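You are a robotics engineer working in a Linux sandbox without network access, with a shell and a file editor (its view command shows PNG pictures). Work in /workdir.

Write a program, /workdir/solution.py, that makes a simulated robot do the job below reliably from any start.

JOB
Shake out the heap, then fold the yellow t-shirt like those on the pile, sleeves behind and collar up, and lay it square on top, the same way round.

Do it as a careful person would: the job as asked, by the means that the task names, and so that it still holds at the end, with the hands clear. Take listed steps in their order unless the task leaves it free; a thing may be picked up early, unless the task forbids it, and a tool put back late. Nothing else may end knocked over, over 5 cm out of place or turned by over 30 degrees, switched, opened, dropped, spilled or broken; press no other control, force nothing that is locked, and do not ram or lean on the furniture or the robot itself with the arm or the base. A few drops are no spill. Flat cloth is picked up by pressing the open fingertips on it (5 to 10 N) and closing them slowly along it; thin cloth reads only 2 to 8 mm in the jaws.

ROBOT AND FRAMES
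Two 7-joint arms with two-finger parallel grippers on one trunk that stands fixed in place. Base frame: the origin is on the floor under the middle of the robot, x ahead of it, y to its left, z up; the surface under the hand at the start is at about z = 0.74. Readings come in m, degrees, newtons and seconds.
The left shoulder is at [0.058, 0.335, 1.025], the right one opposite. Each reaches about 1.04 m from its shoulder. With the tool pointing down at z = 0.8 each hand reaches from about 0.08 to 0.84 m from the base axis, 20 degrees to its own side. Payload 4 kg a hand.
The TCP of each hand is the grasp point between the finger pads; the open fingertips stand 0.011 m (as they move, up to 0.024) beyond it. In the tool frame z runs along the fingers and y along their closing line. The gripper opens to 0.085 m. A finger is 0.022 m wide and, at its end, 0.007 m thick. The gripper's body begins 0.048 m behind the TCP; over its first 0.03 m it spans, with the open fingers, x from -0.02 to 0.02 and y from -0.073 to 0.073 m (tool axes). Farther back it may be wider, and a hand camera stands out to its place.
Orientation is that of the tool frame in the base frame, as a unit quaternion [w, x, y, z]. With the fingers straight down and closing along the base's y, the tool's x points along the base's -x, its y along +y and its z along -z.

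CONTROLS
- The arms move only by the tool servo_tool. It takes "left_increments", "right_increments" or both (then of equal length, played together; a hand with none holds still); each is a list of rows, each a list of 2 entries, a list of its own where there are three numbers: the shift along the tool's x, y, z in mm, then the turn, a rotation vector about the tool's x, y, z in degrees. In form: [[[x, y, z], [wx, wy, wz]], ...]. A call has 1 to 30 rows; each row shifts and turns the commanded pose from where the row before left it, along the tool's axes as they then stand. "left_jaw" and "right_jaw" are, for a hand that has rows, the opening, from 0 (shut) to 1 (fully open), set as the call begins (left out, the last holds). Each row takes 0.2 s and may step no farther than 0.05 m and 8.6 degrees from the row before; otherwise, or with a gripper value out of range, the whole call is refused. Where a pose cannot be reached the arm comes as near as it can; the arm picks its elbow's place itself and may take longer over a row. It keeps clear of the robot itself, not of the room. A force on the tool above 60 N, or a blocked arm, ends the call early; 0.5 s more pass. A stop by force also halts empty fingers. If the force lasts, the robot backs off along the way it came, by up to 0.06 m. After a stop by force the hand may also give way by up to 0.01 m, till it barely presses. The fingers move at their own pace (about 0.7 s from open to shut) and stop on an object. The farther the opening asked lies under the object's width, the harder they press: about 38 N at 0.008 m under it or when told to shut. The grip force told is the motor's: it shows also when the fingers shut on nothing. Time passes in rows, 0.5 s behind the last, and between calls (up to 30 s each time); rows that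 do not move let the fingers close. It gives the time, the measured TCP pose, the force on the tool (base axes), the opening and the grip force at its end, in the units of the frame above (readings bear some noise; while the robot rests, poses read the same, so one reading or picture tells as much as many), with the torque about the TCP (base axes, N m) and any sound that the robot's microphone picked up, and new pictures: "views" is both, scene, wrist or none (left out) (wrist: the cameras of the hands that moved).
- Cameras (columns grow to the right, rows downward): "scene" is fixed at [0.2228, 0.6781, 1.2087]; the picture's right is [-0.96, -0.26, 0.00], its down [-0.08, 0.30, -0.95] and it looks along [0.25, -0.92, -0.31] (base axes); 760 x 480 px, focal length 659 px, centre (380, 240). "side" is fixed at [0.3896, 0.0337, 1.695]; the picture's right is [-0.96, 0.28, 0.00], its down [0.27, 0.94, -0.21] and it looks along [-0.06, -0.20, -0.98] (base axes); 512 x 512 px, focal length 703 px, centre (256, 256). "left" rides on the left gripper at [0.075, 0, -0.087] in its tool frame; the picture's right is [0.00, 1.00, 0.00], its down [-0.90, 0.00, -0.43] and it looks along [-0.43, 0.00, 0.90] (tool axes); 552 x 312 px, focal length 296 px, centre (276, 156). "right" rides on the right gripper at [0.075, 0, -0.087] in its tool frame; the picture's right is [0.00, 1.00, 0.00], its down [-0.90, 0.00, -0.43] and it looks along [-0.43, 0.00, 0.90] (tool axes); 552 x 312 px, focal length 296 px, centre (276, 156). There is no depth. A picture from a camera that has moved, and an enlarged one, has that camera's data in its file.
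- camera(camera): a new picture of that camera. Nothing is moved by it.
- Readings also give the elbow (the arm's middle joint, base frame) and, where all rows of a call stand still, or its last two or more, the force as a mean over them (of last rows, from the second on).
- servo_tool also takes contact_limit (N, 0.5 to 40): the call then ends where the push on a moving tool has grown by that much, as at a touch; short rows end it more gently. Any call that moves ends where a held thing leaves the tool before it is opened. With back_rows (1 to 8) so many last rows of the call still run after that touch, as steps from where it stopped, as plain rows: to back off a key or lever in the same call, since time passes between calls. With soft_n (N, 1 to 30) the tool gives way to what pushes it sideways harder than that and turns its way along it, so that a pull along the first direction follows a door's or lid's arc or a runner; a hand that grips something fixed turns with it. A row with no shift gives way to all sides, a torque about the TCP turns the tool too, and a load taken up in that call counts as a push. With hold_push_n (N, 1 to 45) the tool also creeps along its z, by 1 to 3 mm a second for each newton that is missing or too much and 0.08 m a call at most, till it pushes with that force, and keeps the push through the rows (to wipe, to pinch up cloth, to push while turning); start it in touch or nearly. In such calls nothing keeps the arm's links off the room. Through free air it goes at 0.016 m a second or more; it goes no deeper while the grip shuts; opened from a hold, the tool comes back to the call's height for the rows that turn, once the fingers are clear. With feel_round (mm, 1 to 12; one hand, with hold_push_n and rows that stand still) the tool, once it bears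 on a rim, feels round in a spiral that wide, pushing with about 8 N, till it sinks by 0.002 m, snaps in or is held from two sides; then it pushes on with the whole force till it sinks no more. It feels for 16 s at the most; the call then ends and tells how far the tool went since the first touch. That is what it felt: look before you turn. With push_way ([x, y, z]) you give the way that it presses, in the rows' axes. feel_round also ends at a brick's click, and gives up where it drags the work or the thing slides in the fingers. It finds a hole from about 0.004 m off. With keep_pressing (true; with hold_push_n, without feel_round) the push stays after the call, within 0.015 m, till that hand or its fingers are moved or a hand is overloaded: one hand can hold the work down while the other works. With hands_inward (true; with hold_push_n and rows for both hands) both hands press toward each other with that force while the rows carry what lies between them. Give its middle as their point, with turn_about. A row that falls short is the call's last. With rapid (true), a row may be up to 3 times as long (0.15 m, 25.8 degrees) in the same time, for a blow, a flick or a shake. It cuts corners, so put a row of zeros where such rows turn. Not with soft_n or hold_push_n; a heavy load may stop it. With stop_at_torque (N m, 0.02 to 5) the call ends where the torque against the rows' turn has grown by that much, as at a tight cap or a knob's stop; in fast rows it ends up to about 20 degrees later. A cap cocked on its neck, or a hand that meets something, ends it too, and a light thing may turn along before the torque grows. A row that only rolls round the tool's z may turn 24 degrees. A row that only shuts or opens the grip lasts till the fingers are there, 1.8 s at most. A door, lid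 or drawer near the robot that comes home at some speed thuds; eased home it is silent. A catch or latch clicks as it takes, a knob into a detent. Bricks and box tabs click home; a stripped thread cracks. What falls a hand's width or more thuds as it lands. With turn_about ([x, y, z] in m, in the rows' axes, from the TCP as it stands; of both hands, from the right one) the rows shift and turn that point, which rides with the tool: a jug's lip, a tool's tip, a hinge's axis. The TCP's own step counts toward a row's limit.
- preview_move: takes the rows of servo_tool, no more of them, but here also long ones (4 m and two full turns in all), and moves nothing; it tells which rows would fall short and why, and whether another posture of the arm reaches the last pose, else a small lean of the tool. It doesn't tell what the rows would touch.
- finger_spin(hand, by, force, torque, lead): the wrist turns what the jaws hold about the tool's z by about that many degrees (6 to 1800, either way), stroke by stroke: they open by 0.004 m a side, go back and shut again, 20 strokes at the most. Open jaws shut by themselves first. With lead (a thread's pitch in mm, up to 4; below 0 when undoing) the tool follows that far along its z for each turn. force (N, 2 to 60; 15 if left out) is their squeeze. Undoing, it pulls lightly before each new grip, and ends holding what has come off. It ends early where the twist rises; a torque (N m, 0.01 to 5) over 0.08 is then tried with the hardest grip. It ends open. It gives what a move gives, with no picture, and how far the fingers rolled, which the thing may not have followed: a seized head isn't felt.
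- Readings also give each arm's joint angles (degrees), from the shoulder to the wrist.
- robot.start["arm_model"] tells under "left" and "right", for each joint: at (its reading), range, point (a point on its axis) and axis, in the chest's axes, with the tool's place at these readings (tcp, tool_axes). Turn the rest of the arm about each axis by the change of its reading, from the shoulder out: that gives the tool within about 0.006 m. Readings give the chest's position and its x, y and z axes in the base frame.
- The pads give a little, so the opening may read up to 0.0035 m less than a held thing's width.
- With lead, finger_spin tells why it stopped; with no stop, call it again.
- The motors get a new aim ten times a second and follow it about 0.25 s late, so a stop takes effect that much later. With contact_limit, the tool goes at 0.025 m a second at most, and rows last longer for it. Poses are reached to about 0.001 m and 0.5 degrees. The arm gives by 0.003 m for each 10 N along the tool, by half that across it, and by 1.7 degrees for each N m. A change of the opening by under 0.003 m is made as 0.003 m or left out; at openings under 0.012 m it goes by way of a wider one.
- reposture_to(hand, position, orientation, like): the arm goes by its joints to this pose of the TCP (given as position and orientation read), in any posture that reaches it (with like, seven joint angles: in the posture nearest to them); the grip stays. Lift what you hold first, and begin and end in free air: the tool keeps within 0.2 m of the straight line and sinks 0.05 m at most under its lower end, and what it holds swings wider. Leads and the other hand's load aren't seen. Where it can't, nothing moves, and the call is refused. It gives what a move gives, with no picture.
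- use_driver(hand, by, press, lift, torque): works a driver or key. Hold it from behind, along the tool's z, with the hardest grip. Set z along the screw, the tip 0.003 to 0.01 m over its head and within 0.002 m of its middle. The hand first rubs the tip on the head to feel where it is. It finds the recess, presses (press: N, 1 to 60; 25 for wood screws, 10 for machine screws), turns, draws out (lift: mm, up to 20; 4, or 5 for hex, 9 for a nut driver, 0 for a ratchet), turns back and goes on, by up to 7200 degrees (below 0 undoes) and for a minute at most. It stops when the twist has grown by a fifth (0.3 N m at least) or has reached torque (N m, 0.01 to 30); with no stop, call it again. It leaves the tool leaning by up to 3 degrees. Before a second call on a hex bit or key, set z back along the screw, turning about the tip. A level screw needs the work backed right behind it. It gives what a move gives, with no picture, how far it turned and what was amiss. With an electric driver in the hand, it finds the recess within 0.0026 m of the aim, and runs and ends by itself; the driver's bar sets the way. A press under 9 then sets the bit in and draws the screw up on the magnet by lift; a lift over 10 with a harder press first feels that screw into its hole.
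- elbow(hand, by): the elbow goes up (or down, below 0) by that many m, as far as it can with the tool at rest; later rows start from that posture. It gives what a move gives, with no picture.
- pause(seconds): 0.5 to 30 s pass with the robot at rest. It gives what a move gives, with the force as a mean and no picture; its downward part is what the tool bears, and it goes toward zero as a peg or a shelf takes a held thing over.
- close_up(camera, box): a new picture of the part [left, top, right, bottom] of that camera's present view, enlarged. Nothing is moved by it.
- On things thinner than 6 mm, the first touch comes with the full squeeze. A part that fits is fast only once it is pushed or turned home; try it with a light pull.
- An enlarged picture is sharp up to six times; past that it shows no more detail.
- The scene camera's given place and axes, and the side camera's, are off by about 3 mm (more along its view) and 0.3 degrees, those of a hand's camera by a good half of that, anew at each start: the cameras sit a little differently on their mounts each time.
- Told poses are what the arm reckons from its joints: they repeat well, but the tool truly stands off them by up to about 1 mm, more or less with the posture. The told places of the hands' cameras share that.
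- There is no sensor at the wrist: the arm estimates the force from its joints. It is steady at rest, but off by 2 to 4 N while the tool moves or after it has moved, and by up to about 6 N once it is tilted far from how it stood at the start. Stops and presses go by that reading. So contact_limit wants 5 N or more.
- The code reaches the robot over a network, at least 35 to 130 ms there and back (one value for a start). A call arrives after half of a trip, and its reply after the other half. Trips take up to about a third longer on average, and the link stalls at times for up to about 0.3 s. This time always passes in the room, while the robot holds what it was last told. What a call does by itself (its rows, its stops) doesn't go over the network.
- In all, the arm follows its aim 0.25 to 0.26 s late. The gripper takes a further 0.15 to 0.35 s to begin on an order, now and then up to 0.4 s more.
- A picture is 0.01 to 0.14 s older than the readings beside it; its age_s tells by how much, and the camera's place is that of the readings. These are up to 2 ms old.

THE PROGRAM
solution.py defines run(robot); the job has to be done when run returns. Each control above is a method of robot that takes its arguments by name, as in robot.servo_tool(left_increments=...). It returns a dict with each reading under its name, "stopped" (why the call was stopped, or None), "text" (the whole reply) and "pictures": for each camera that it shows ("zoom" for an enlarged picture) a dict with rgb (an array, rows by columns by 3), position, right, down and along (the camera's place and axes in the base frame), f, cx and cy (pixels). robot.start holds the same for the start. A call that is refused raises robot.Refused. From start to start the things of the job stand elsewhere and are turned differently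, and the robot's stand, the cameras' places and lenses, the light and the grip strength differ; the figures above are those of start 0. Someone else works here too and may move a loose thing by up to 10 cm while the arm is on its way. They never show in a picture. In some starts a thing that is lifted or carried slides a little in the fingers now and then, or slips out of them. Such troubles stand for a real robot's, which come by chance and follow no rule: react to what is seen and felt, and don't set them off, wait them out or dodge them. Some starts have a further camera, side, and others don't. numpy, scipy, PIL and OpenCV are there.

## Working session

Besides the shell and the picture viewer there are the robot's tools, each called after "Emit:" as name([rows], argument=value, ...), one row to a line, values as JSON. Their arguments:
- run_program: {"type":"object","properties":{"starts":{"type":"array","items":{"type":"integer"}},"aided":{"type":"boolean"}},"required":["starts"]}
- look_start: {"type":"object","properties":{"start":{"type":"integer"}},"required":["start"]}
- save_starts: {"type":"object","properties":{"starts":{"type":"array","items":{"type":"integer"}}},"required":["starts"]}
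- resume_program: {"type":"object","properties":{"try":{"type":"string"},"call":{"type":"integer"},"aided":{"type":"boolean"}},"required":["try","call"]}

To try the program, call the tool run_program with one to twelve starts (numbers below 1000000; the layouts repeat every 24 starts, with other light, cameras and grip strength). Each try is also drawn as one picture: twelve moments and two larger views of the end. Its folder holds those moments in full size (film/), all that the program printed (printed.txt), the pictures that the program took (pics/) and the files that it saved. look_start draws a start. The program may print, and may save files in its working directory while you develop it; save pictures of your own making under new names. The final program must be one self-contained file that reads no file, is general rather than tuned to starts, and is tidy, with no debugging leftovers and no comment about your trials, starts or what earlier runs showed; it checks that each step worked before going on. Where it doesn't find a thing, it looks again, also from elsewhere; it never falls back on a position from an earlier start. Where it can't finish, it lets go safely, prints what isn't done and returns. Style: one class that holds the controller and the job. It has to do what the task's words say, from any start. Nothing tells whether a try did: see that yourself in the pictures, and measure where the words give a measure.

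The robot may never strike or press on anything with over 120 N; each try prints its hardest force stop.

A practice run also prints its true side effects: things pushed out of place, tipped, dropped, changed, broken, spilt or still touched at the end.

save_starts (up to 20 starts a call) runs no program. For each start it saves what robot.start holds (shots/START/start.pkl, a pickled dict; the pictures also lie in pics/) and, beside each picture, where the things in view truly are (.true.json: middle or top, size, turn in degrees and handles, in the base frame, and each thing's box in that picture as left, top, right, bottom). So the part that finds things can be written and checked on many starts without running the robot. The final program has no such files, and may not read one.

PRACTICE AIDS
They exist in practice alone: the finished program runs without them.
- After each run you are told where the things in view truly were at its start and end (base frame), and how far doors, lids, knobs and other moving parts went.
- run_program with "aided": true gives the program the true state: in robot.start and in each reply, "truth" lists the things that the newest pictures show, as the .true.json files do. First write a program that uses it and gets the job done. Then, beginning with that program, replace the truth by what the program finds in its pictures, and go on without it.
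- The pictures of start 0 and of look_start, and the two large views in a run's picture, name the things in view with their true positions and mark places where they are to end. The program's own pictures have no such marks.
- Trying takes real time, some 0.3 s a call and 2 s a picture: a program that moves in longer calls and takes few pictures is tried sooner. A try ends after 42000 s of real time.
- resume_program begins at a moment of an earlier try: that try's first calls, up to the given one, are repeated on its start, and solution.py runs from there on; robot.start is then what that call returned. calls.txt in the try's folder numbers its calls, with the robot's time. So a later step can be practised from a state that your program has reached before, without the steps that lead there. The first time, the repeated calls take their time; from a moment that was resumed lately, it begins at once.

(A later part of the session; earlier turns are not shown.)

View /workdir/v/m.png

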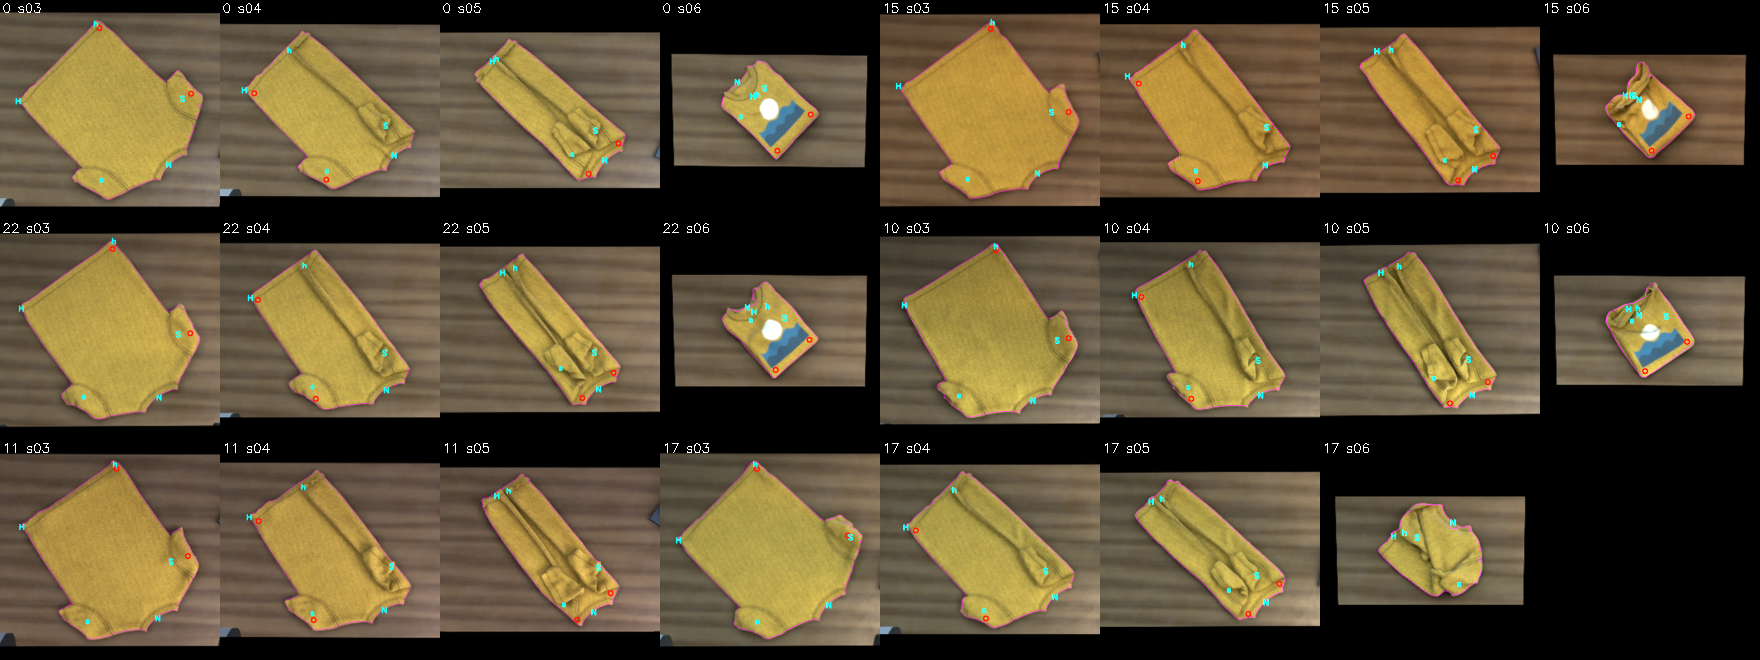

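```bash
cd /workdir && ls && wc -l src/*.py && cat src/a_head.py src/b_motion.py
```

```text
__pycache__
base.py
ds.py
ed.py
exp1.py
exp2.py
exp3.py
exp4.py
g1.py
gen.py
kin.py
m.py
mk.sh
mk_mock.py
mk_run.sh
mm.py
mock.py
mont.py
off.py
ortho.py
pics
runs
shots
solution.py
src
src_v1
src_v2
src_v3
src_v4
st.py
start0
strip.py
t1.py
t10.py
t11.py
t12.py
t13.py
t14.py
t15.py
t16.py
t2.py
t3.py
t4.py
t5.py
t6.py
t7.py
t8.py
t9.py
v
  200 src/a_head.py
  306 src/b_motion.py
  251 src/c_vision.py
  309 src/d_job.py
   13 src/x_exp.py
   10 src/y_final.py
    6 src/y_gen.py
    3 src/y_run.py
  106 src/z_dev.py
 1204 total
"""Shake out a heaped t-shirt, fold it like the ones on the pile and lay it on top."""
import contextlib
import itertools
from typing import NamedTuple

import cv2
import numpy as np
from scipy import ndimage, optimize
from scipy.spatial.transform import Rotation

LEFT, RIGHT = HANDS = ("left", "right")
OTHER = {LEFT: RIGHT, RIGHT: LEFT}
SIDE = {LEFT: 1.0, RIGHT: -1.0}
SHOULDER = {hand: np.array([0.058, 0.335 * SIDE[hand], 1.025]) for hand in HANDS}
UPPER_ARM, FOREARM, HAND_LENGTH = 0.421, 0.314, 0.334
ELBOW_UP = [0, 3, -8, 57, 0, 100, -8]
FINGERS_DOWN = Rotation.from_quat([0, 1, 0, 0])
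HAND_BALLS = np.array([     # x, y, z in the tool's axes and radius of balls that enclose the hand and its camera
    [0, 0, 0.005, 0.018], [0, 0.03, -0.03, 0.025], [0, -0.03, -0.03, 0.025], [0, 0.038, -0.07, 0.028], [0, -0.038, -0.07, 0.028],
    [0, 0, -0.11, 0.045], [0, 0, -0.16, 0.05], [0, 0, -0.21, 0.055], [0, 0, -0.26, 0.055], [0, 0, -0.31, 0.06],
    [0.075, 0.028, -0.1, 0.03], [0.075, -0.028, -0.1, 0.03]])

TABLE_Z = 0.74
TIP = 0.024                 # shut fingertips beyond the TCP
OPEN = 0.085
CELL = 0.002                # cell size of the maps seen from above
MAP = np.stack(np.meshgrid(np.arange(1.06, 0.12, -CELL), np.arange(1.0, -0.9, -CELL), indexing="ij"), -1)

FARTHEST = 0.965            # how far from its shoulder a hand still works on the table
EMPTY = 0.0005              # shut fingers that read less than this hold nothing
PUSH = 7.0                  # force of the fingertips on the cloth in a pinch
SPREAD_BITE = 0.03          # opening of the fingers for a pinch: to shake the shirt out,
SIDE_BITE = 0.026           # ... to fold a side,
HALF_BITE = 0.03            # ... to fold it in half
CREASE_BITE = 0.028         # ... and to carry it by its crease
ARMHOLE_TUCK = 0.0          # how much nearer to the middle than the pile's edge a side is creased at the armhole
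HEM_TUCK = 0.012            # ... and at the hem
STROKE = 0.012              # how far the opened fingers stroke a fold flat
SLEEVE_GRIP = 0.017         # how far beyond the body a sleeve is pinched at the most
UPPER_SHARE = 0.51          # the share of the shirt's length that shows on top when it is folded

DRAG = 0.015
ORDER = 1

SHIRT_WIDTH, SHIRT_LENGTH, SLEEVE_SPAN, COLLAR_WIDTH = 0.285, 0.385, 0.445, 0.09
ARMHOLE = 0.09              # from the collar's end of the shirt down to the middle of the armhole


class Setback(Exception):
    """A step did not come off; the shirt has to be looked at anew."""


class GiveUp(Exception):
    """The job cannot be finished."""


def unit(v):
    v = np.asarray(v, float)
    return v / (np.linalg.norm(v) + 1e-12)


def across(v):
    """The plane vector v turned a quarter turn to the left."""
    return np.array([-v[1], v[0]])


def distance(a, b):
    return float(np.linalg.norm(np.asarray(a) - b))


def heading(v):
    return float(np.degrees(np.arctan2(v[1], v[0])))


def bearing(points):
    """How far the line between the two hands' points is turned from lying crosswise before the robot."""
    return heading(-across(points[LEFT] - points[RIGHT])) if len(points) == 2 else 0.0


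def reach(hand, point):
    return distance(point, SHOULDER[hand][:2])


def effort(points):
    """How awkward it is for the hands to work at their points: far out, cramped or one behind the other."""
    reaches = np.array([reach(hand, point) for hand, point in points.items()])
    strain = (reaches / 0.8) ** 6 + (0.28 / reaches) ** 4 + 100 * np.maximum(reaches + 0.02 - FARTHEST, 0)
    return float(strain.sum() + (bearing(points) / 80) ** 2)


def direction(degrees):
    return np.array([np.cos(np.radians(degrees)), np.sin(np.radians(degrees))])


def above(xy, height):
    """The place so high over a point of the table."""
    return np.array([xy[0], xy[1], TABLE_Z + height])


def disc(radius):
    size = 2 * int(round(radius / CELL)) + 1
    return cv2.getStructuringElement(cv2.MORPH_ELLIPSE, (size, size))


def morph(mask, operation, radius):
    return cv2.morphologyEx(mask.astype(np.uint8), operation, disc(radius)) > 0


def blobs(mask, least_area):
    """The connected parts of a map mask, largest first."""
    count, labels, stats, _ = cv2.connectedComponentsWithStats(mask.astype(np.uint8))
    order = sorted(range(1, count), key=lambda i: -stats[i, cv2.CC_STAT_AREA])
    return [labels == i for i in order if stats[i, cv2.CC_STAT_AREA] * CELL ** 2 >= least_area]


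def area(mask):
    return float(mask.sum()) * CELL ** 2


def cell_of(xy):
    """Row and column of plane points in the maps."""
    return (MAP[0, 0] - np.asarray(xy)) / CELL


def outline(mask):
    contours, _ = cv2.findContours(mask.astype(np.uint8), cv2.RETR_EXTERNAL, cv2.CHAIN_APPROX_NONE)
    cells = max(contours, key=len)[:, 0]
    return MAP[cells[:, 1], cells[:, 0]]


def sample(values, places):
    """A map's values at plane points."""
    return ndimage.map_coordinates(values, np.moveaxis(cell_of(places), -1, 0), order=1, mode="nearest")


def tip(mask, way, depth=0.035):
    """The middle of the part of a mask that reaches farthest along a direction."""
    end = mask & (MAP @ way > (MAP[mask] @ way).max() - depth)
    return MAP[max(blobs(end, 0), key=lambda part: (MAP[part] @ way).max())].mean(0)


class Rectangle(NamedTuple):
    """A shirt's place on the table; up points to its collar."""
    middle: np.ndarray
    up: np.ndarray
    length: float
    width: float

    def local(self, points):
        return (points - self.middle) @ self.up, (points - self.middle) @ across(self.up)

    def point(self, along, aside):
        return self.middle + self.up * along + across(self.up) * aside

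    def points(self, pairs):
        return self.point(pairs[:, :1], pairs[:, 1:])

    def corners(self):
        return self.points(np.array([(1, 1), (1, -1), (-1, -1), (-1, 1)]) * (self.length / 2, self.width / 2))

    def outside(self, points):
        """How far points lie beyond the edges."""
        along, aside = self.local(points)
        return np.maximum(abs(along) - self.length / 2, abs(aside) - self.width / 2)


def fit_rectangle(mask, up):
    """The rectangle that the outline of a mask follows; up is roughly the way of its length."""
    points, middle = outline(mask), MAP[mask].mean(0)
    for _ in range(4):
        along, aside = (points - middle) @ up, (points - middle) @ across(up)
        flanks = [(abs(along) < 0.32 * np.ptp(along)) & (aside * sign > 0) for sign in (1, -1)]
        ends = [(abs(aside) < 0.065) & (along * sign > 0.35 * np.ptp(along)) for sign in (1, -1)]
        if min(part.sum() for part in flanks + ends) < 3:
            raise Setback("the outline is no rectangle")
        slants = [np.polyfit(along[side], aside[side], 1)[0] for side in flanks]
        if np.ptp(along) < 0.3:
            slants.append(-np.polyfit(aside[ends[1]], along[ends[1]], 1)[0])
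        left, right = np.median(aside[flanks[0]]), np.median(aside[flanks[1]])
        top, bottom = along[ends[0]].max(), np.percentile(along[ends[1]], 25)
        middle = middle + up * (top + bottom) / 2 + across(up) * (left + right) / 2
        up = unit(up + across(up) * np.mean(slants))
    return Rectangle(middle, up, top - bottom, left - right)


class Folder:
    """The controller of the two arms and the job that they do."""

    def __init__(self, robot):
        self.robot = robot
        self.reading = robot.start
        self.aim = {}
        self.yaw = {hand: 180.0 * SIDE[hand] for hand in HANDS}
        self.holding = set()
        self.twist = {}
        self.chance = np.random.default_rng(0)
        self.spreads_left = 16
        self.near = self.far = self.left_end = self.right_end = self.on_table = None
        self.pile = self.pile_top = self.pile_print = self.work_y = self.flat_place = None
        self.take_measured_poses(HANDS)

    # ------------------------------------------------------------------ moving the arms

    def take_measured_poses(self, hands):
        for hand in hands:
            w, x, y, z = self.reading[hand + "_orientation"]
            self.aim[hand] = (np.array(self.reading[hand + "_position"]), Rotation.from_quat([x, y, z, w]))

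    def tips(self, hand):
        """Where the shut fingertips are aimed."""
        position, rotation = self.aim[hand]
        return position + rotation.apply([0, 0, TIP])

    @staticmethod
    def attitude(hand, place, yaw, tilt=(0, 0)):
        """Fingers down, turned by yaw; their tips lean by the plane vector tilt (degrees), and out or in as far as reach needs."""
        offset = np.asarray(place) - SHOULDER[hand]
        outward, leans = unit(offset[:2]), np.radians(np.arange(-200, 400) * 0.2)
        tilts = np.radians(tilt) + leans[:, None] * outward
        angles = np.linalg.norm(tilts, axis=1)
        wrists = offset - HAND_LENGTH * np.c_[tilts * np.sinc(angles / np.pi)[:, None], -np.cos(angles)]
        span = np.linalg.norm(wrists, axis=1)
        bend = np.arccos(np.clip((span ** 2 + FOREARM ** 2 - UPPER_ARM ** 2) / (2 * span * FOREARM), -1, 1))
        kink = np.arctan2(wrists[:, 2], wrists[:, :2] @ outward) - bend + np.pi / 2 - tilts @ outward
        strain = np.maximum(span - 0.715, 0) + np.maximum(0.27 - span, 0) + 0.1 * np.maximum(kink - np.radians(106), 0)
        x, y = tilts[np.argmin(strain + 1e-4 * abs(leans))]
        return Rotation.from_rotvec([y, -x, 0]) * Rotation.from_euler("z", yaw, degrees=True) * FINGERS_DOWN

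    @staticmethod
    def clearance(poses):
        """The gap between the two arms with their hands at these TCP poses."""
        balls = []
        for hand, (position, rotation) in poses.items():
            wrist = position + rotation.apply([0, 0, TIP - HAND_LENGTH])
            line, span = unit(wrist - SHOULDER[hand]), distance(wrist, SHOULDER[hand])
            ahead = min((UPPER_ARM ** 2 - FOREARM ** 2 + span ** 2) / (2 * span), UPPER_ARM)
            elbow = SHOULDER[hand] + line * ahead + unit([0, 0, 1] - line * line[2]) * np.sqrt(UPPER_ARM ** 2 - ahead ** 2)
            middles = np.r_[position + rotation.apply(HAND_BALLS[:, :3]), np.linspace(wrist, elbow, 6), np.linspace(elbow, SHOULDER[hand], 6)]
            balls.append((middles, np.r_[HAND_BALLS[:, 3], np.full(12, 0.06)]))
        (first, first_radii), (second, second_radii) = balls
        return float((np.linalg.norm(first[:, None] - second, axis=-1) - first_radii[:, None] - second_radii).min())

    def leeway(self, position, rotation):
        """The gap from the body of a hand at this TCP pose to the wall behind the table, and to the pile unless it works there."""
        middles, radii = position + rotation.apply(HAND_BALLS[1:, :3]), HAND_BALLS[1:, 3]
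        gaps = self.far - middles[:, 0]
        if self.pile.outside((position + rotation.apply([0, 0, TIP]))[:2]) > 0.042:
            gaps = np.minimum(gaps, np.maximum(middles[:, 2] - self.pile_top, self.pile.outside(middles[:, :2])))
        return float((gaps - radii).min())

    def send(self, poses, jaws=None, **options):
        """Play one TCP pose a row for each hand. Returns whether all rows were run."""
        count = len(next(iter(poses.values())))
        for first in range(0, count, 30):
            arguments = dict(options)
            for hand, sequence in poses.items():
                rows = []
                for position, rotation in sequence[first:first + 30]:
                    last_position, last_rotation = self.aim[hand]
                    back = last_rotation.inv()
                    rows.append([(1000 * back.apply(position - last_position)).tolist(),
                                 (back * rotation).as_rotvec(degrees=True).tolist()])
                    self.aim[hand] = (position, rotation)
                arguments[hand + "_increments"] = rows
                if jaws and hand in jaws:
                    arguments[hand + "_jaw"] = float(jaws[hand] / OPEN)
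            self.reading = self.robot.servo_tool(**arguments)
            astray = max(distance(self.reading[hand + "_position"], self.aim[hand][0]) for hand in poses)
            fell_short = any("out of reach" in key for key in self.reading)
            if self.reading["stopped"] or fell_short or astray > 0.02 or "hold_push_n" in options:
                self.take_measured_poses(poses)
            if self.reading["stopped"] or astray > 0.02:
                return False
        return True

    def stand(self, hands, rows, jaws=None, **options):
        return self.send({hand: [self.aim[hand]] * rows for hand in hands}, jaws, **options)

    def travel(self, routes, step=0.04, jaws=None, **options):
        """Move the fingertips together through their stations, each (place, yaw or None[, tilt])."""
        rapid = step > 0.045
        most_turn, most_shift = (np.radians(16.0), 0.145) if rapid else (np.radians(8.5), 0.049)
        poses, yaws = {hand: [self.aim[hand]] for hand in routes}, dict(self.yaw)
        for stations in zip(*routes.values()):
            legs = {}
            for hand, (place, yaw, *tilt) in zip(routes, stations):
                position, rotation = poses[hand][-1]
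                start = position + rotation.apply([0, 0, TIP])
                yaw = yaws[hand] if yaw is None else yaw
                deviation = (rotation * self.attitude(hand, start, yaws[hand]).inv()).as_rotvec()
                legs[hand] = (start, np.asarray(place, float), yaws[hand], yaw, np.array(tilt[0] if tilt else (0, 0)), deviation)
                yaws[hand] = yaw
            count = max(1, *(int(np.ceil(distance(leg[0], leg[1]) / step - 1e-6)) for leg in legs.values()))
            while True:
                rows = {hand: [self.pose_on_leg(hand, leg, (i + 1) / count) for i in range(count)] for hand, leg in legs.items()}
                pairs = [pair for hand in routes for pair in zip(poses[hand][-1:] + rows[hand], rows[hand])]
                if all((a[1].inv() * b[1]).magnitude() <= most_turn and distance(a[0], b[0]) <= most_shift for a, b in pairs):
                    break
                count += 1
                if count > 90:
                    raise Setback("a hand cannot be led that way")
            for hand in routes:
                poses[hand] += rows[hand]
        least = min(self.clearance(self.aim) - 0.002, 0.0)
        if any(self.clearance({**self.aim, **dict(zip(poses, row))}) < least for row in zip(*poses.values())):
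            raise Setback("the arms would meet")
        self.yaw = yaws
        if rapid:
            options["rapid"] = True
        return self.send({hand: sequence[1:] for hand, sequence in poses.items()}, jaws, **options)

    def pose_on_leg(self, hand, leg, share):
        start, end, first_yaw, last_yaw, tilt, deviation = leg
        place = start + (end - start) * share
        rotation = self.attitude(hand, place, first_yaw + (last_yaw - first_yaw) * share, tilt * share)
        rotation = Rotation.from_rotvec(deviation * (1 - share)) * rotation
        return place - rotation.apply([0, 0, TIP]), rotation

    def withdraw(self, shift=0.0):
        """Raise the empty hands high over the table, elbows up and wrists in the middle of their range."""
        for hand in HANDS:
            position, rotation = self.aim[hand]
            if position[2] < TABLE_Z + 0.15:
                self.send({hand: [(position + [0, 0, rise], rotation) for rise in (0.04, 0.08, 0.12)]}, {hand: OPEN})
        for hand in sorted(HANDS, key=lambda hand: -SIDE[hand] * self.aim[hand][0][1]):
            place = np.array([0.434, 0.28 * SIDE[hand] + shift, 1.31])
            if distance(self.tips(hand), place) < 0.005:
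                continue
            self.yaw[hand] = 180.0 * SIDE[hand]
            rotation = self.attitude(hand, place, self.yaw[hand], (35, 0))
            x, y, z, w = rotation.as_quat()
            self.reading = self.robot.reposture_to(hand=hand, position=(place - rotation.apply([0, 0, TIP])).tolist(),
                                                   orientation=[w, x, y, z], like=ELBOW_UP)
            self.take_measured_poses([hand])

    def approach(self, routes, jaws):
        """Move the empty hands quickly along their routes; if an arm is in the way, once more from high over the table."""
        for _ in range(2):
            with contextlib.suppress(Setback):
                if self.travel(routes, 0.1, jaws):
                    return
            self.withdraw()
        raise Setback("a hand does not get to its place")

    @staticmethod
    def park_pose(hand, y):
        """Where a hand waits while the other works about this far to the side."""
        return np.array([0.36, SIDE[hand] * np.clip(0.5 + SIDE[hand] * y, 0.33, 0.75), 1.06]), 160.0 * SIDE[hand]

    # ------------------------------------------------------------------ handling cloth

    def is_empty(self, hand):
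        return self.reading[hand + "_width"] < EMPTY

    def check_hold(self):
        if any(self.is_empty(hand) for hand in self.holding):
            raise Setback("the cloth is not in the fingers")

    def stations(self, points, height, twist, tilts=None):
        """A station for each hand over its point. A pair turns with the line between its points and splays when close."""
        result = {}
        for hand, point in points.items():
            yaw, tilt = bearing(points) + twist[hand], np.array((tilts or {}).get(hand, (0, 0)), float)
            if len(points) == 2:
                inward, free = points[OTHER[hand]] - point, direction(yaw)
                splay = np.clip((0.23 - np.linalg.norm(inward)) * 160, 0, 16) * (unit(inward) @ free)
                tilt += free * np.sign(splay) * max(abs(splay) - max(np.sign(splay) * tilt @ free, 0), 0)
            result[hand] = (above(point, height[hand] if isinstance(height, dict) else height), yaw, tilt)
        return result

    def lead(self, course, step=0.04):
        """Move the hands through a course of (points, height[, tilts])."""
        stations = [self.stations(points, height, self.twist, *tilts) for points, height, *tilts in course]
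        arrived = self.travel({hand: [each[hand] for each in stations] for hand in stations[0]}, step)
        self.check_hold()
        if not arrived:
            raise Setback("a move was cut short")

    @staticmethod
    def level_stance(hand, point, closing):
        """A closing direction near the given one, and a tilt, that reach a point with both fingertips level."""
        changes, leans = (grid.ravel() for grid in np.meshgrid(np.arange(-90, 91, 10), np.arange(-60, 61, 3), indexing="ij"))
        free = direction(heading(closing) + changes + 90)
        fingers = np.c_[(free * np.sin(np.radians(leans))).T, -np.cos(np.radians(leans))]
        span = np.linalg.norm(above(point, 0) - SHOULDER[hand] - HAND_LENGTH * fingers, axis=1)
        costs = np.where((span > 0.27) & (span < 0.713), abs(changes) + abs(leans) + leans ** 2 / 60, np.inf)
        best = np.argmin(costs)
        if np.isinf(costs[best]):
            raise Setback("the cloth is out of reach")
        return heading(closing) + changes[best], free[:, best] * leans[best]

    def plan_grips(self, points, closing, goals):
        """Twists and tilts for a pinch that leave the wrists room to go on to the goals, and the arms room beside each other."""
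        choices, tilts = {}, {}
        for hand, point in points.items():
            line, tilts[hand] = self.level_stance(hand, point, closing)

            def strain(twist):
                return max(abs(twist + bearing(at) - 178 * SIDE[hand] - heading(at[hand] - SHOULDER[hand][:2])) for at in (points, goals))

            twists = sorted((line - 90 - bearing(points) + 180 * k for k in range(-4, 5)), key=strain)
            if strain(twists[0]) > 160 or reach(hand, goals[hand]) > FARTHEST:
                raise Setback("a hand cannot get from the cloth to its goal")
            choices[hand] = twists[:2 if strain(twists[1]) < 160 else 1]

        def poses(at, height, twist, tilt):
            turns = {hand: (place, self.attitude(hand, place, *rest)) for hand, (place, *rest) in self.stations(at, height, twist, tilt).items()}
            return {hand: (place - turn.apply([0, 0, TIP]), turn) for hand, (place, turn) in turns.items()}

        def gap(twist):
            moments = poses(points, 0.0, twist, tilts), poses(points, 0.15, twist, tilts), poses(goals, 0.05, twist, None)
            gaps = [self.leeway(*pose) + 0.004 for moment in moments for pose in moment.values()]
            gaps += [self.clearance(moment) for moment in moments if len(moment) == 2]
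            return min(gaps + [0.03])

        twist = max((dict(zip(choices, pair)) for pair in itertools.product(*choices.values())), key=gap)
        if gap(twist) < 0.006:
            raise Setback("the arms have no room")
        return twist, tilts

    def share_out(self, points, closing, goals):
        """Which hand takes which of one or two points to its goal, as (points, goals) by hand; None if the arms cannot."""
        options = [(dict(zip(hands, points)), dict(zip(hands, goals))) for hands in itertools.permutations(HANDS, len(points))]
        for option in sorted(options, key=lambda option: sum(map(effort, option))):
            if max(abs(bearing(at)) for at in option) < 110:
                with contextlib.suppress(Setback):
                    self.plan_grips(option[0], closing, option[1])
                    return option
        return None

    def nudge(self, shifts, jaws=None):
        """Shift the fingertips by one offset a row from where they are, turning the hands only as far as reach needs."""
        poses = {}
        for hand, rows in shifts.items():
            start, rotation = self.tips(hand), self.aim[hand][1]
            fingers = rotation.apply([0, 0, 1])
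            tilt = unit(fingers[:2]) * np.degrees(np.arccos(min(-fingers[2], 1)))
            relative = self.attitude(hand, start, 0, tilt).inv() * rotation
            turns = [self.attitude(hand, start + shift, 0, tilt) * relative for shift in rows]
            poses[hand] = [(start + shift - turn.apply([0, 0, TIP]), turn) for shift, turn in zip(rows, turns)]
        self.send(poses, jaws)

    def pinch(self, points, closing, goals, bite, inside, height=0.004):
        """Press each hand's open fingertips on the cloth at its point and shut them along a plane vector.

        A hand that stays empty tries again a little nearer to the point inside. Returns the points that are held.
        """
        self.twist, tilts = self.plan_grips(points, closing, goals)
        routes = {hand: [station] for hand, station in self.stations(points, height + 0.1, self.twist, tilts).items()}
        for hand in set(HANDS) - set(points):
            routes[hand] = [self.park_pose(hand, points[OTHER[hand]][1])]
        self.approach(routes, dict.fromkeys(points, bite))
        self.lead([(points, height + rise, tilts) for rise in (0.03, 0.01, 0.0)])
        points, empty = dict(points), list(points)
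        for attempt in range(3):
            if attempt:
                steps = {hand: 0.011 * unit(inside - points[hand]) for hand in empty}
                points.update({hand: points[hand] + step for hand, step in steps.items()})
                self.nudge({hand: [np.r_[step * share, rise] for share, rise in ((0, 0.02), (0, 0.03), (1, 0.03), (1, 0.02), (1, 0.01), (1, 0.004))]
                            for hand, step in steps.items()}, dict.fromkeys(empty, bite))
            self.stand(empty, 3, hold_push_n=PUSH)
            self.stand(empty, 2, dict.fromkeys(empty, 0.0), hold_push_n=PUSH)
            empty = [hand for hand in empty if self.is_empty(hand)]
            if not empty:
                break
        self.holding = set(points)
        self.check_hold()
        return points

    def let_go(self, stroke=(0, 0), opening=0.018):
        """Open the fingers, stroke the pinched bit flat along a plane vector and rise."""
        hands = sorted(self.holding)
        self.holding = set()
        if hands:
            self.stand(hands, 2, dict.fromkeys(hands, opening))
            shifts = [np.r_[stroke, 0] * share for share in (1 / 3, 2 / 3, 1) if np.any(stroke)]
            self.nudge(dict.fromkeys(hands, shifts + [np.r_[stroke, rise] for rise in (0.02, 0.055, 0.09)]))

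    def put_down(self):
        """Lay whatever is still in the fingers on the free part of the table, let go and withdraw."""
        hands = [hand for hand in sorted(self.holding) if not self.is_empty(hand)]
        places = {hand: self.tips(hand) for hand in hands}
        if hands and max(place[2] for place in places.values()) > TABLE_Z + 0.04:
            shift = np.array([self.near + 0.22, self.work_y]) - np.mean(list(places.values()), axis=0)[:2]
            with contextlib.suppress(Setback):
                for hand in self.holding.difference(hands):
                    self.travel({hand: [(self.tips(hand) + [0, 0, 0.08], None), self.park_pose(hand, self.work_y)]}, 0.1, {hand: OPEN})
            with contextlib.suppress(Setback):
                self.travel({hand: [(np.r_[place[:2], max(place[2], TABLE_Z + 0.45)], None), (above(place[:2] + shift + [0.08, 0], 0.45), None),
                                    (above(place[:2] + shift - [0.08, 0], 0.03), None)] for hand, place in places.items()})
        self.let_go(opening=0.04)
        self.withdraw()

    def shake(self, depth=0.11, times=2):
        strokes = {hand: [(self.aim[hand][0] - [0, 0, depth], self.aim[hand][1]), self.aim[hand]] * times
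                   for hand in sorted(self.holding)}
        self.send(strokes, rapid=True)
        self.check_hold()

    def stretch(self, most, slack=0.012):
        """Draw the two hands apart until the cloth between them is taut. Returns the span to hold it with."""
        left, right = self.tips(LEFT), self.tips(RIGHT)
        way = unit(left - right) * max(most - distance(left, right), 0.004) / 2
        taut = not self.travel({LEFT: [(left + way, None)], RIGHT: [(right - way, None)]}, 0.005, contact_limit=5.0)
        self.check_hold()
        return distance(self.tips(LEFT), self.tips(RIGHT)) - slack * taut
```

```bash
cd /workdir && cat src/c_vision.py
```

```text
    # ------------------------------------------------------------------ seeing

    @staticmethod
    def from_above(picture, z):
        """A hand camera's picture as a map of the plane at height z, and where that map is valid."""
        offset = np.dstack([MAP, np.full(MAP.shape[:2], z)]) - picture["position"]
        depth = np.maximum(offset @ picture["along"], 1e-3)
        u, v = offset @ picture["right"] / depth, offset @ picture["down"] / depth
        column, row = picture["cx"] + picture["f"] * u - 0.5, picture["cy"] + picture["f"] * v - 0.5
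        rows, columns = picture["rgb"].shape[:2]
        seen = (column >= 0) & (column <= columns - 1) & (row >= 0) & (row <= rows - 1)
        seen &= ~((v > 0.135) & (abs(u) > 0.32) & (abs(u) < 0.48 + 1.45 * (v - 0.135)))
        pixels_per_cell = CELL * picture["f"] / (picture["position"][2] - z)
        smooth = cv2.GaussianBlur(picture["rgb"], (0, 0), 0.35 * pixels_per_cell)
        return cv2.remap(smooth, column.astype(np.float32), row.astype(np.float32), cv2.INTER_LINEAR), seen

    def classify(self, picture, z=TABLE_Z + 0.004):
        """Maps of the wood, the yellow cloth and the blue and white of the print."""
        image, seen = self.from_above(picture, z)
        log = np.log(cv2.GaussianBlur(image.astype(np.float32), (0, 0), 0.6) + 2)
        warm, yellowness, light = log[..., 0] - log[..., 1], log[..., 1] - log[..., 2], log[..., 1]
        cloth = seen & (yellowness > 0.6) & (light > np.log(30))
        if area(cloth) < 0.002:
            raise Setback("no cloth in view")
        around = seen & morph(cloth, cv2.MORPH_DILATE, 0.08) & ~morph(cloth, cv2.MORPH_DILATE, 0.02) & (yellowness > 0.08)
        if area(around) < 0.002:
            raise Setback("no table in view")
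        wood_warm, wood_yellowness, wood_light = (np.median(channel[around]) for channel in (warm, yellowness, light))
        warm, yellowness, light = warm - wood_warm, yellowness - wood_yellowness, light - wood_light
        maps = {
            "yellow": (yellowness > 0.55 * np.median(yellowness[cloth])) & (light > -1.3),
            "blue": (warm < -0.3) & (yellowness < 0),
            "white": (light > 0.42) & (warm < -0.04) & (yellowness < 0.2),
            "wood": (abs(warm) < 0.085) & (yellowness > -0.12) & (yellowness < 0.25),
        }
        return {"seen": seen, "image": image, "light": light, **{name: mask & seen for name, mask in maps.items()}}

    def picture_from(self, hand, station):
        """A picture by one hand's camera, with the other hand out of the way."""
        self.approach({hand: [station], OTHER[hand]: [self.park_pose(OTHER[hand], station[0][1])]}, dict.fromkeys(HANDS, OPEN))
        self.stand([hand], 1, views="wrist")
        return self.reading["pictures"][hand]

    def enlarge(self, hand, picture, points, z):
        """A close-up of the part of a picture in which these points of the plane at height z lie."""
        offset = np.c_[points, np.full(len(points), z)] - picture["position"]
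        pixels = picture["f"] * np.c_[offset @ picture["right"], offset @ picture["down"]] / (offset @ picture["along"])[:, None]
        pixels += [picture["cx"], picture["cy"]]
        full = np.array(picture["rgb"].shape[1::-1])
        size = full * np.clip(((np.ptp(pixels, axis=0) + 16) / full).max(), 0.3, 1)
        corner = np.clip((pixels.min(0) + pixels.max(0) - size) / 2, 0, full - size)
        box = [int(value) for value in (*corner, *(corner + size))]
        return self.robot.close_up(camera=hand, box=box)["pictures"]["zoom"]

    def survey(self):
        """Find the table and the pile, and choose the places for shaking out and folding."""
        for shift in (0.0, -0.15, 0.15):
            self.withdraw(shift)
            self.stand(HANDS, 1, dict.fromkeys(HANDS, OPEN), views="wrist")
            pictures = [self.reading["pictures"][hand] for hand in HANDS]
            with contextlib.suppress(Setback):
                self.find_table([self.classify(picture) for picture in pictures])
                self.find_pile(pictures)
                self.choose_places()
                return
        raise GiveUp("the table with the pile of folded shirts is not to be seen")

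    def find_table(self, views):
        x, y = MAP[..., 0], MAP[..., 1]
        seen = views[0]["seen"] | views[1]["seen"]
        yellow = views[0]["yellow"] | views[1]["yellow"]
        top = views[0]["wood"] | views[1]["wood"] | yellow
        known = seen & (top | ~morph(yellow, cv2.MORPH_DILATE, 0.06))
        row, column = np.median(np.argwhere(morph(yellow, cv2.MORPH_OPEN, 0.01)), axis=0).astype(int)

        def extent(window, axis, middle):
            share = (top & window).sum(axis) / np.maximum((known & window).sum(axis), 1)
            gaps = np.flatnonzero(ndimage.median_filter(share, 5) < 0.5)
            return gaps[gaps < middle].max(initial=0), gaps[gaps > middle].min(initial=len(share) - 1)

        self.far, self.near = x[extent(abs(y - y[row, column]) < 0.4, 1, row), 0]
        self.left_end, self.right_end = y[0, extent((x > self.near + 0.02) & (x < self.near + 0.28), 0, column)]
        self.on_table = (x > self.near) & (x < self.far) & (y > self.right_end) & (y < self.left_end)

    def find_sun(self, pictures, z):
        """The round white spot of the print on the pile, as a point of the plane at height z."""
        best, best_score = None, 0.15
        for view in (self.classify(picture, z) for picture in pictures):
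            board = ~view["wood"] & ~view["yellow"] & ~view["white"] & view["seen"] & (view["light"] < 0.1)
            for spot in blobs(morph(view["white"] & self.on_table, cv2.MORPH_OPEN, 0.008), 0.0008):
                middle = MAP[spot].mean(0)
                around = np.linalg.norm(MAP - middle, axis=-1)
                radius = np.sqrt(area(spot) / np.pi)
                roundness = spot[around < radius].mean()
                cloth = (view["yellow"] | view["blue"])[(around > radius + 0.008) & (around < 0.06)].mean()
                score = roundness ** 4 * cloth ** 2 * min(4 * board[(around > 0.1) & (around < 0.14)].mean(), 1)
                if score > best_score:
                    best, best_score = middle, score
        if best is None:
            raise Setback("no print shows on the pile")
        return best

    def find_print(self, picture, z):
        """The print on top of the pile: its sun, the way from the waves up to the sun, and the waves' area."""
        sun = self.find_sun([picture], z)
        view = self.classify(picture, z)
        waves = morph(view["blue"], cv2.MORPH_OPEN, 0.008) & (np.linalg.norm(MAP - sun, axis=-1) < 0.058)
        if area(waves) < 0.0005:
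            raise Setback("no print shows on the pile")
        return sun, unit(sun - MAP[waves].mean(0)), area(waves)

    def picture_over(self, point, hand=None):
        """A picture straight down on a point."""
        hand = hand or (LEFT if point[1] > 0.1 else RIGHT)
        return self.picture_from(hand, (np.array([point[0] - 0.04, point[1], 1.15]), 180.0 * SIDE[hand], (22, 0)))

    def find_pile(self, overviews):
        """Find the pile in pictures of the whole table, and its height from two nearer ones."""
        z = TABLE_Z + 0.04
        rough = self.find_sun(overviews, z)
        hand = LEFT if rough[1] > 0.1 else RIGHT
        aside = np.array([0, 0.16 if rough[1] < SHOULDER[hand][1] else -0.16])
        pictures = [self.picture_over(point, hand) for point in (rough + aside, rough)]
        suns = [self.find_sun([picture], z) for picture in pictures]
        slopes = [(sun - picture["position"][:2]) / (z - picture["position"][2]) for sun, picture in zip(suns, pictures)]
        parallax = slopes[0] - slopes[1]
        self.pile_top = z + (suns[1] - suns[0]) @ parallax / (parallax @ parallax)
        self.measure_pile(pictures[1])

    def measure_pile(self, picture):
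        """The pile's place, turn and size, from the outlines of its shirts and of the board under them."""
        self.pile_print = sun, up, _ = self.find_print(picture, self.pile_top)
        view = self.classify(picture, TABLE_Z + 0.008)
        raised = ~view["wood"] & view["seen"] & self.on_table & (np.linalg.norm(MAP - sun - 0.03 * up, axis=-1) < 0.19)
        raised = morph(ndimage.binary_fill_holes(morph(raised, cv2.MORPH_OPEN, 0.002)), cv2.MORPH_OPEN, 0.006)
        parts = blobs(raised & (abs((MAP - sun) @ across(up)) < 0.13), 0.02)
        if not parts:
            raise Setback("the pile has no clear outline")
        board = fit_rectangle(parts[0], up)
        shirts = morph(self.classify(picture, self.pile_top - 0.012)["yellow"], cv2.MORPH_OPEN, 0.004) & (board.outside(MAP) < 0)
        along, aside = board.local(MAP[shirts])
        middle = board.point((along.max() + along.min()) / 2, (aside.max() + aside.min()) / 2)
        if distance(middle, board.middle) > 0.02:
            raise Setback("the pile has no clear outline")
        self.pile = Rectangle((middle + board.middle) / 2, board.up, np.ptp(along) + CELL, np.ptp(aside) + CELL)

    def look_at_pile(self):
        """Measure the pile anew, from straight above if it has been moved."""
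        for _ in range(3):
            before = self.pile.middle
            self.measure_pile(self.picture_over(before))
            if distance(self.pile.middle, before) < 0.04:
                return

    def look(self):
        """See the shirt from above, first in the whole table and then enlarged."""
        for y in (self.work_y, self.left_end - 0.25, self.right_end + 0.25):
            hand = LEFT if y > 0 else RIGHT
            place = np.array([max(self.near + 0.075, 0.32), np.clip(y, SHOULDER[hand][1] - 0.22, SHOULDER[hand][1] + 0.22), 1.32])
            with contextlib.suppress(Setback):
                picture = self.picture_from(hand, (place, 180.0 * SIDE[hand], (30, 0)))
                whole = self.find_shirt(picture)
                return self.find_shirt(self.enlarge(hand, picture, outline(whole["shirt"]), TABLE_Z))
        raise Setback("the shirt is not to be seen on the table")

    def find_shirt(self, picture):
        view = self.classify(picture)
        camera = picture["position"]
        shift = (self.pile.middle - camera[:2]) * (self.pile_top - TABLE_Z) / (camera[2] - self.pile_top)
        pile = (self.pile.outside(MAP) < 0.02) | (self.pile.outside(MAP - shift) < 0.012)
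        room = morph(self.on_table, cv2.MORPH_DILATE, 0.02) & ~pile
        yellow = morph(view["yellow"] & room, cv2.MORPH_OPEN, 0.002)
        inner = morph(self.on_table, cv2.MORPH_ERODE, 0.006) & ~morph(pile, cv2.MORPH_DILATE, 0.016)
        printed = morph((view["blue"] | view["white"]) & inner, cv2.MORPH_OPEN, 0.004) & morph(yellow, cv2.MORPH_CLOSE, 0.07)
        parts = blobs(ndimage.binary_fill_holes(morph(yellow | printed, cv2.MORPH_CLOSE, 0.004)), 0.008)
        if not parts:
            raise Setback("the shirt is not in view")
        return {**view, "shirt": parts[0], "blue": view["blue"] & parts[0], "white": view["white"] & parts[0]}

    def find_hem(self, view):
        """The shirt as a rectangle from its hem up, if a straight edge between two square corners shows; of several, the stitched one."""
        rim, cloth = outline(view["shirt"]), MAP[view["shirt"]]
        best, best_seam = None, -np.inf
        for up in map(direction, np.arange(0, 360, 3)):
            depth, aside = rim @ up - (rim @ up).min(), rim @ across(up)
            bands = [cloth[abs(cloth @ up - (rim @ up).min() - at) < CELL] @ across(up) for at in (0.04, 0.06, 0.08, 0.1)]
            if not all(len(band) and abs(np.ptp(band) - SHIRT_WIDTH) < 0.025 for band in bands):
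                continue
            lefts, rights = np.array([(band.max(), band.min()) for band in bands]).T
            left, right = np.median(lefts), np.median(rights)
            edge = (aside < left - 0.03) & (aside > right + 0.03) & (depth < 0.1)
            if max(np.ptp(lefts), np.ptp(rights)) > 0.015 or edge.sum() * CELL < 0.55 * SHIRT_WIDTH or depth[edge].max() > 0.03:
                continue
            if abs(depth[edge] - np.polyval(np.polyfit(aside[edge], depth[edge], 2), aside[edge])).max() > 0.007:
                continue
            up = unit(up - across(up) * np.polyfit(aside[edge], depth[edge], 1)[0])
            seam = self.seam_depth(view, rim[edge], up)
            if seam > best_seam:
                band = cloth[abs(cloth @ up - np.median(rim[edge] @ up) - 0.06) < 0.02] @ across(up)
                start = up * np.median(rim[edge] @ up) + across(up) * band.mean()
                length = ((rim - start) @ up).max()
                best, best_seam = Rectangle(start + up * length / 2, up, length, left - right), seam
        return best

    @staticmethod
    def find_collar(view, shirt):
        """The two tips of the collar on a shirt that lies spread out."""
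        rim = outline(view["shirt"])
        along, aside = shirt.local(rim)
        return np.array([rim[np.argmax(along - (abs(side * aside - 0.055) > 0.04))] for side in (1, -1)])

    @staticmethod
    def seam_depth(view, edge, inward):
        """How much darker than its surroundings a line of stitches along an edge is."""
        places = edge[:, None] + np.arange(0.004, 0.031, 0.001)[:, None] * inward
        profile = np.median(sample(view["light"], places), axis=0)
        return float((np.minimum(profile[:-8], profile[8:]) - profile[4:-4]).max())

    @staticmethod
    def find_corners(shirt):
        """The jutting corners of the outline, each as (point, outward direction, sharpness)."""
        rim = ndimage.gaussian_filter1d(outline(shirt), 1.0, axis=0, mode="wrap")
        before, after = (np.roll(rim, shift, axis=0) - rim for shift in (11, -11))
        outward = -(before + after) / 2
        height = np.linalg.norm(outward, axis=1)
        filled = sample(ndimage.uniform_filter(shirt.astype(float), 17), rim)
        sharpness = height * (filled < 0.45)
        peaks = (sharpness == ndimage.maximum_filter1d(sharpness, 21, mode="wrap")) & (sharpness > 0.008)
        return [(rim[i], unit(outward[i]), sharpness[i]) for i in np.flatnonzero(peaks)]

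    @staticmethod
    def follow(frame, before, after, kept):
        """Where a frame on the shirt has gone, judged by the part of its old outline that was left alone."""
        gap = (ndimage.distance_transform_edt(~after) - ndimage.distance_transform_edt(after) + 1) * CELL
        rim = outline(before)
        along, aside = frame.local(rim[kept(*frame.local(rim))])

        def moved(change):
            return frame._replace(middle=frame.middle + change[:2], up=direction(heading(frame.up) + 300 * change[2]))

        def misfit(change):
            return np.r_[sample(gap, moved(change).point(along[:, None], aside[:, None])), change]

        def slopes(change):
            return np.array([misfit(change + step) - misfit(change - step) for step in 0.001 * np.eye(3)]).T / 0.002

        fit = optimize.least_squares(misfit, np.zeros(3), slopes, loss="soft_l1", f_scale=0.002, x_scale=0.01)
        if np.median(abs(fit.fun)) > 0.005:
            raise Setback("the shirt has lost its shape")
        return moved(fit.x)
```

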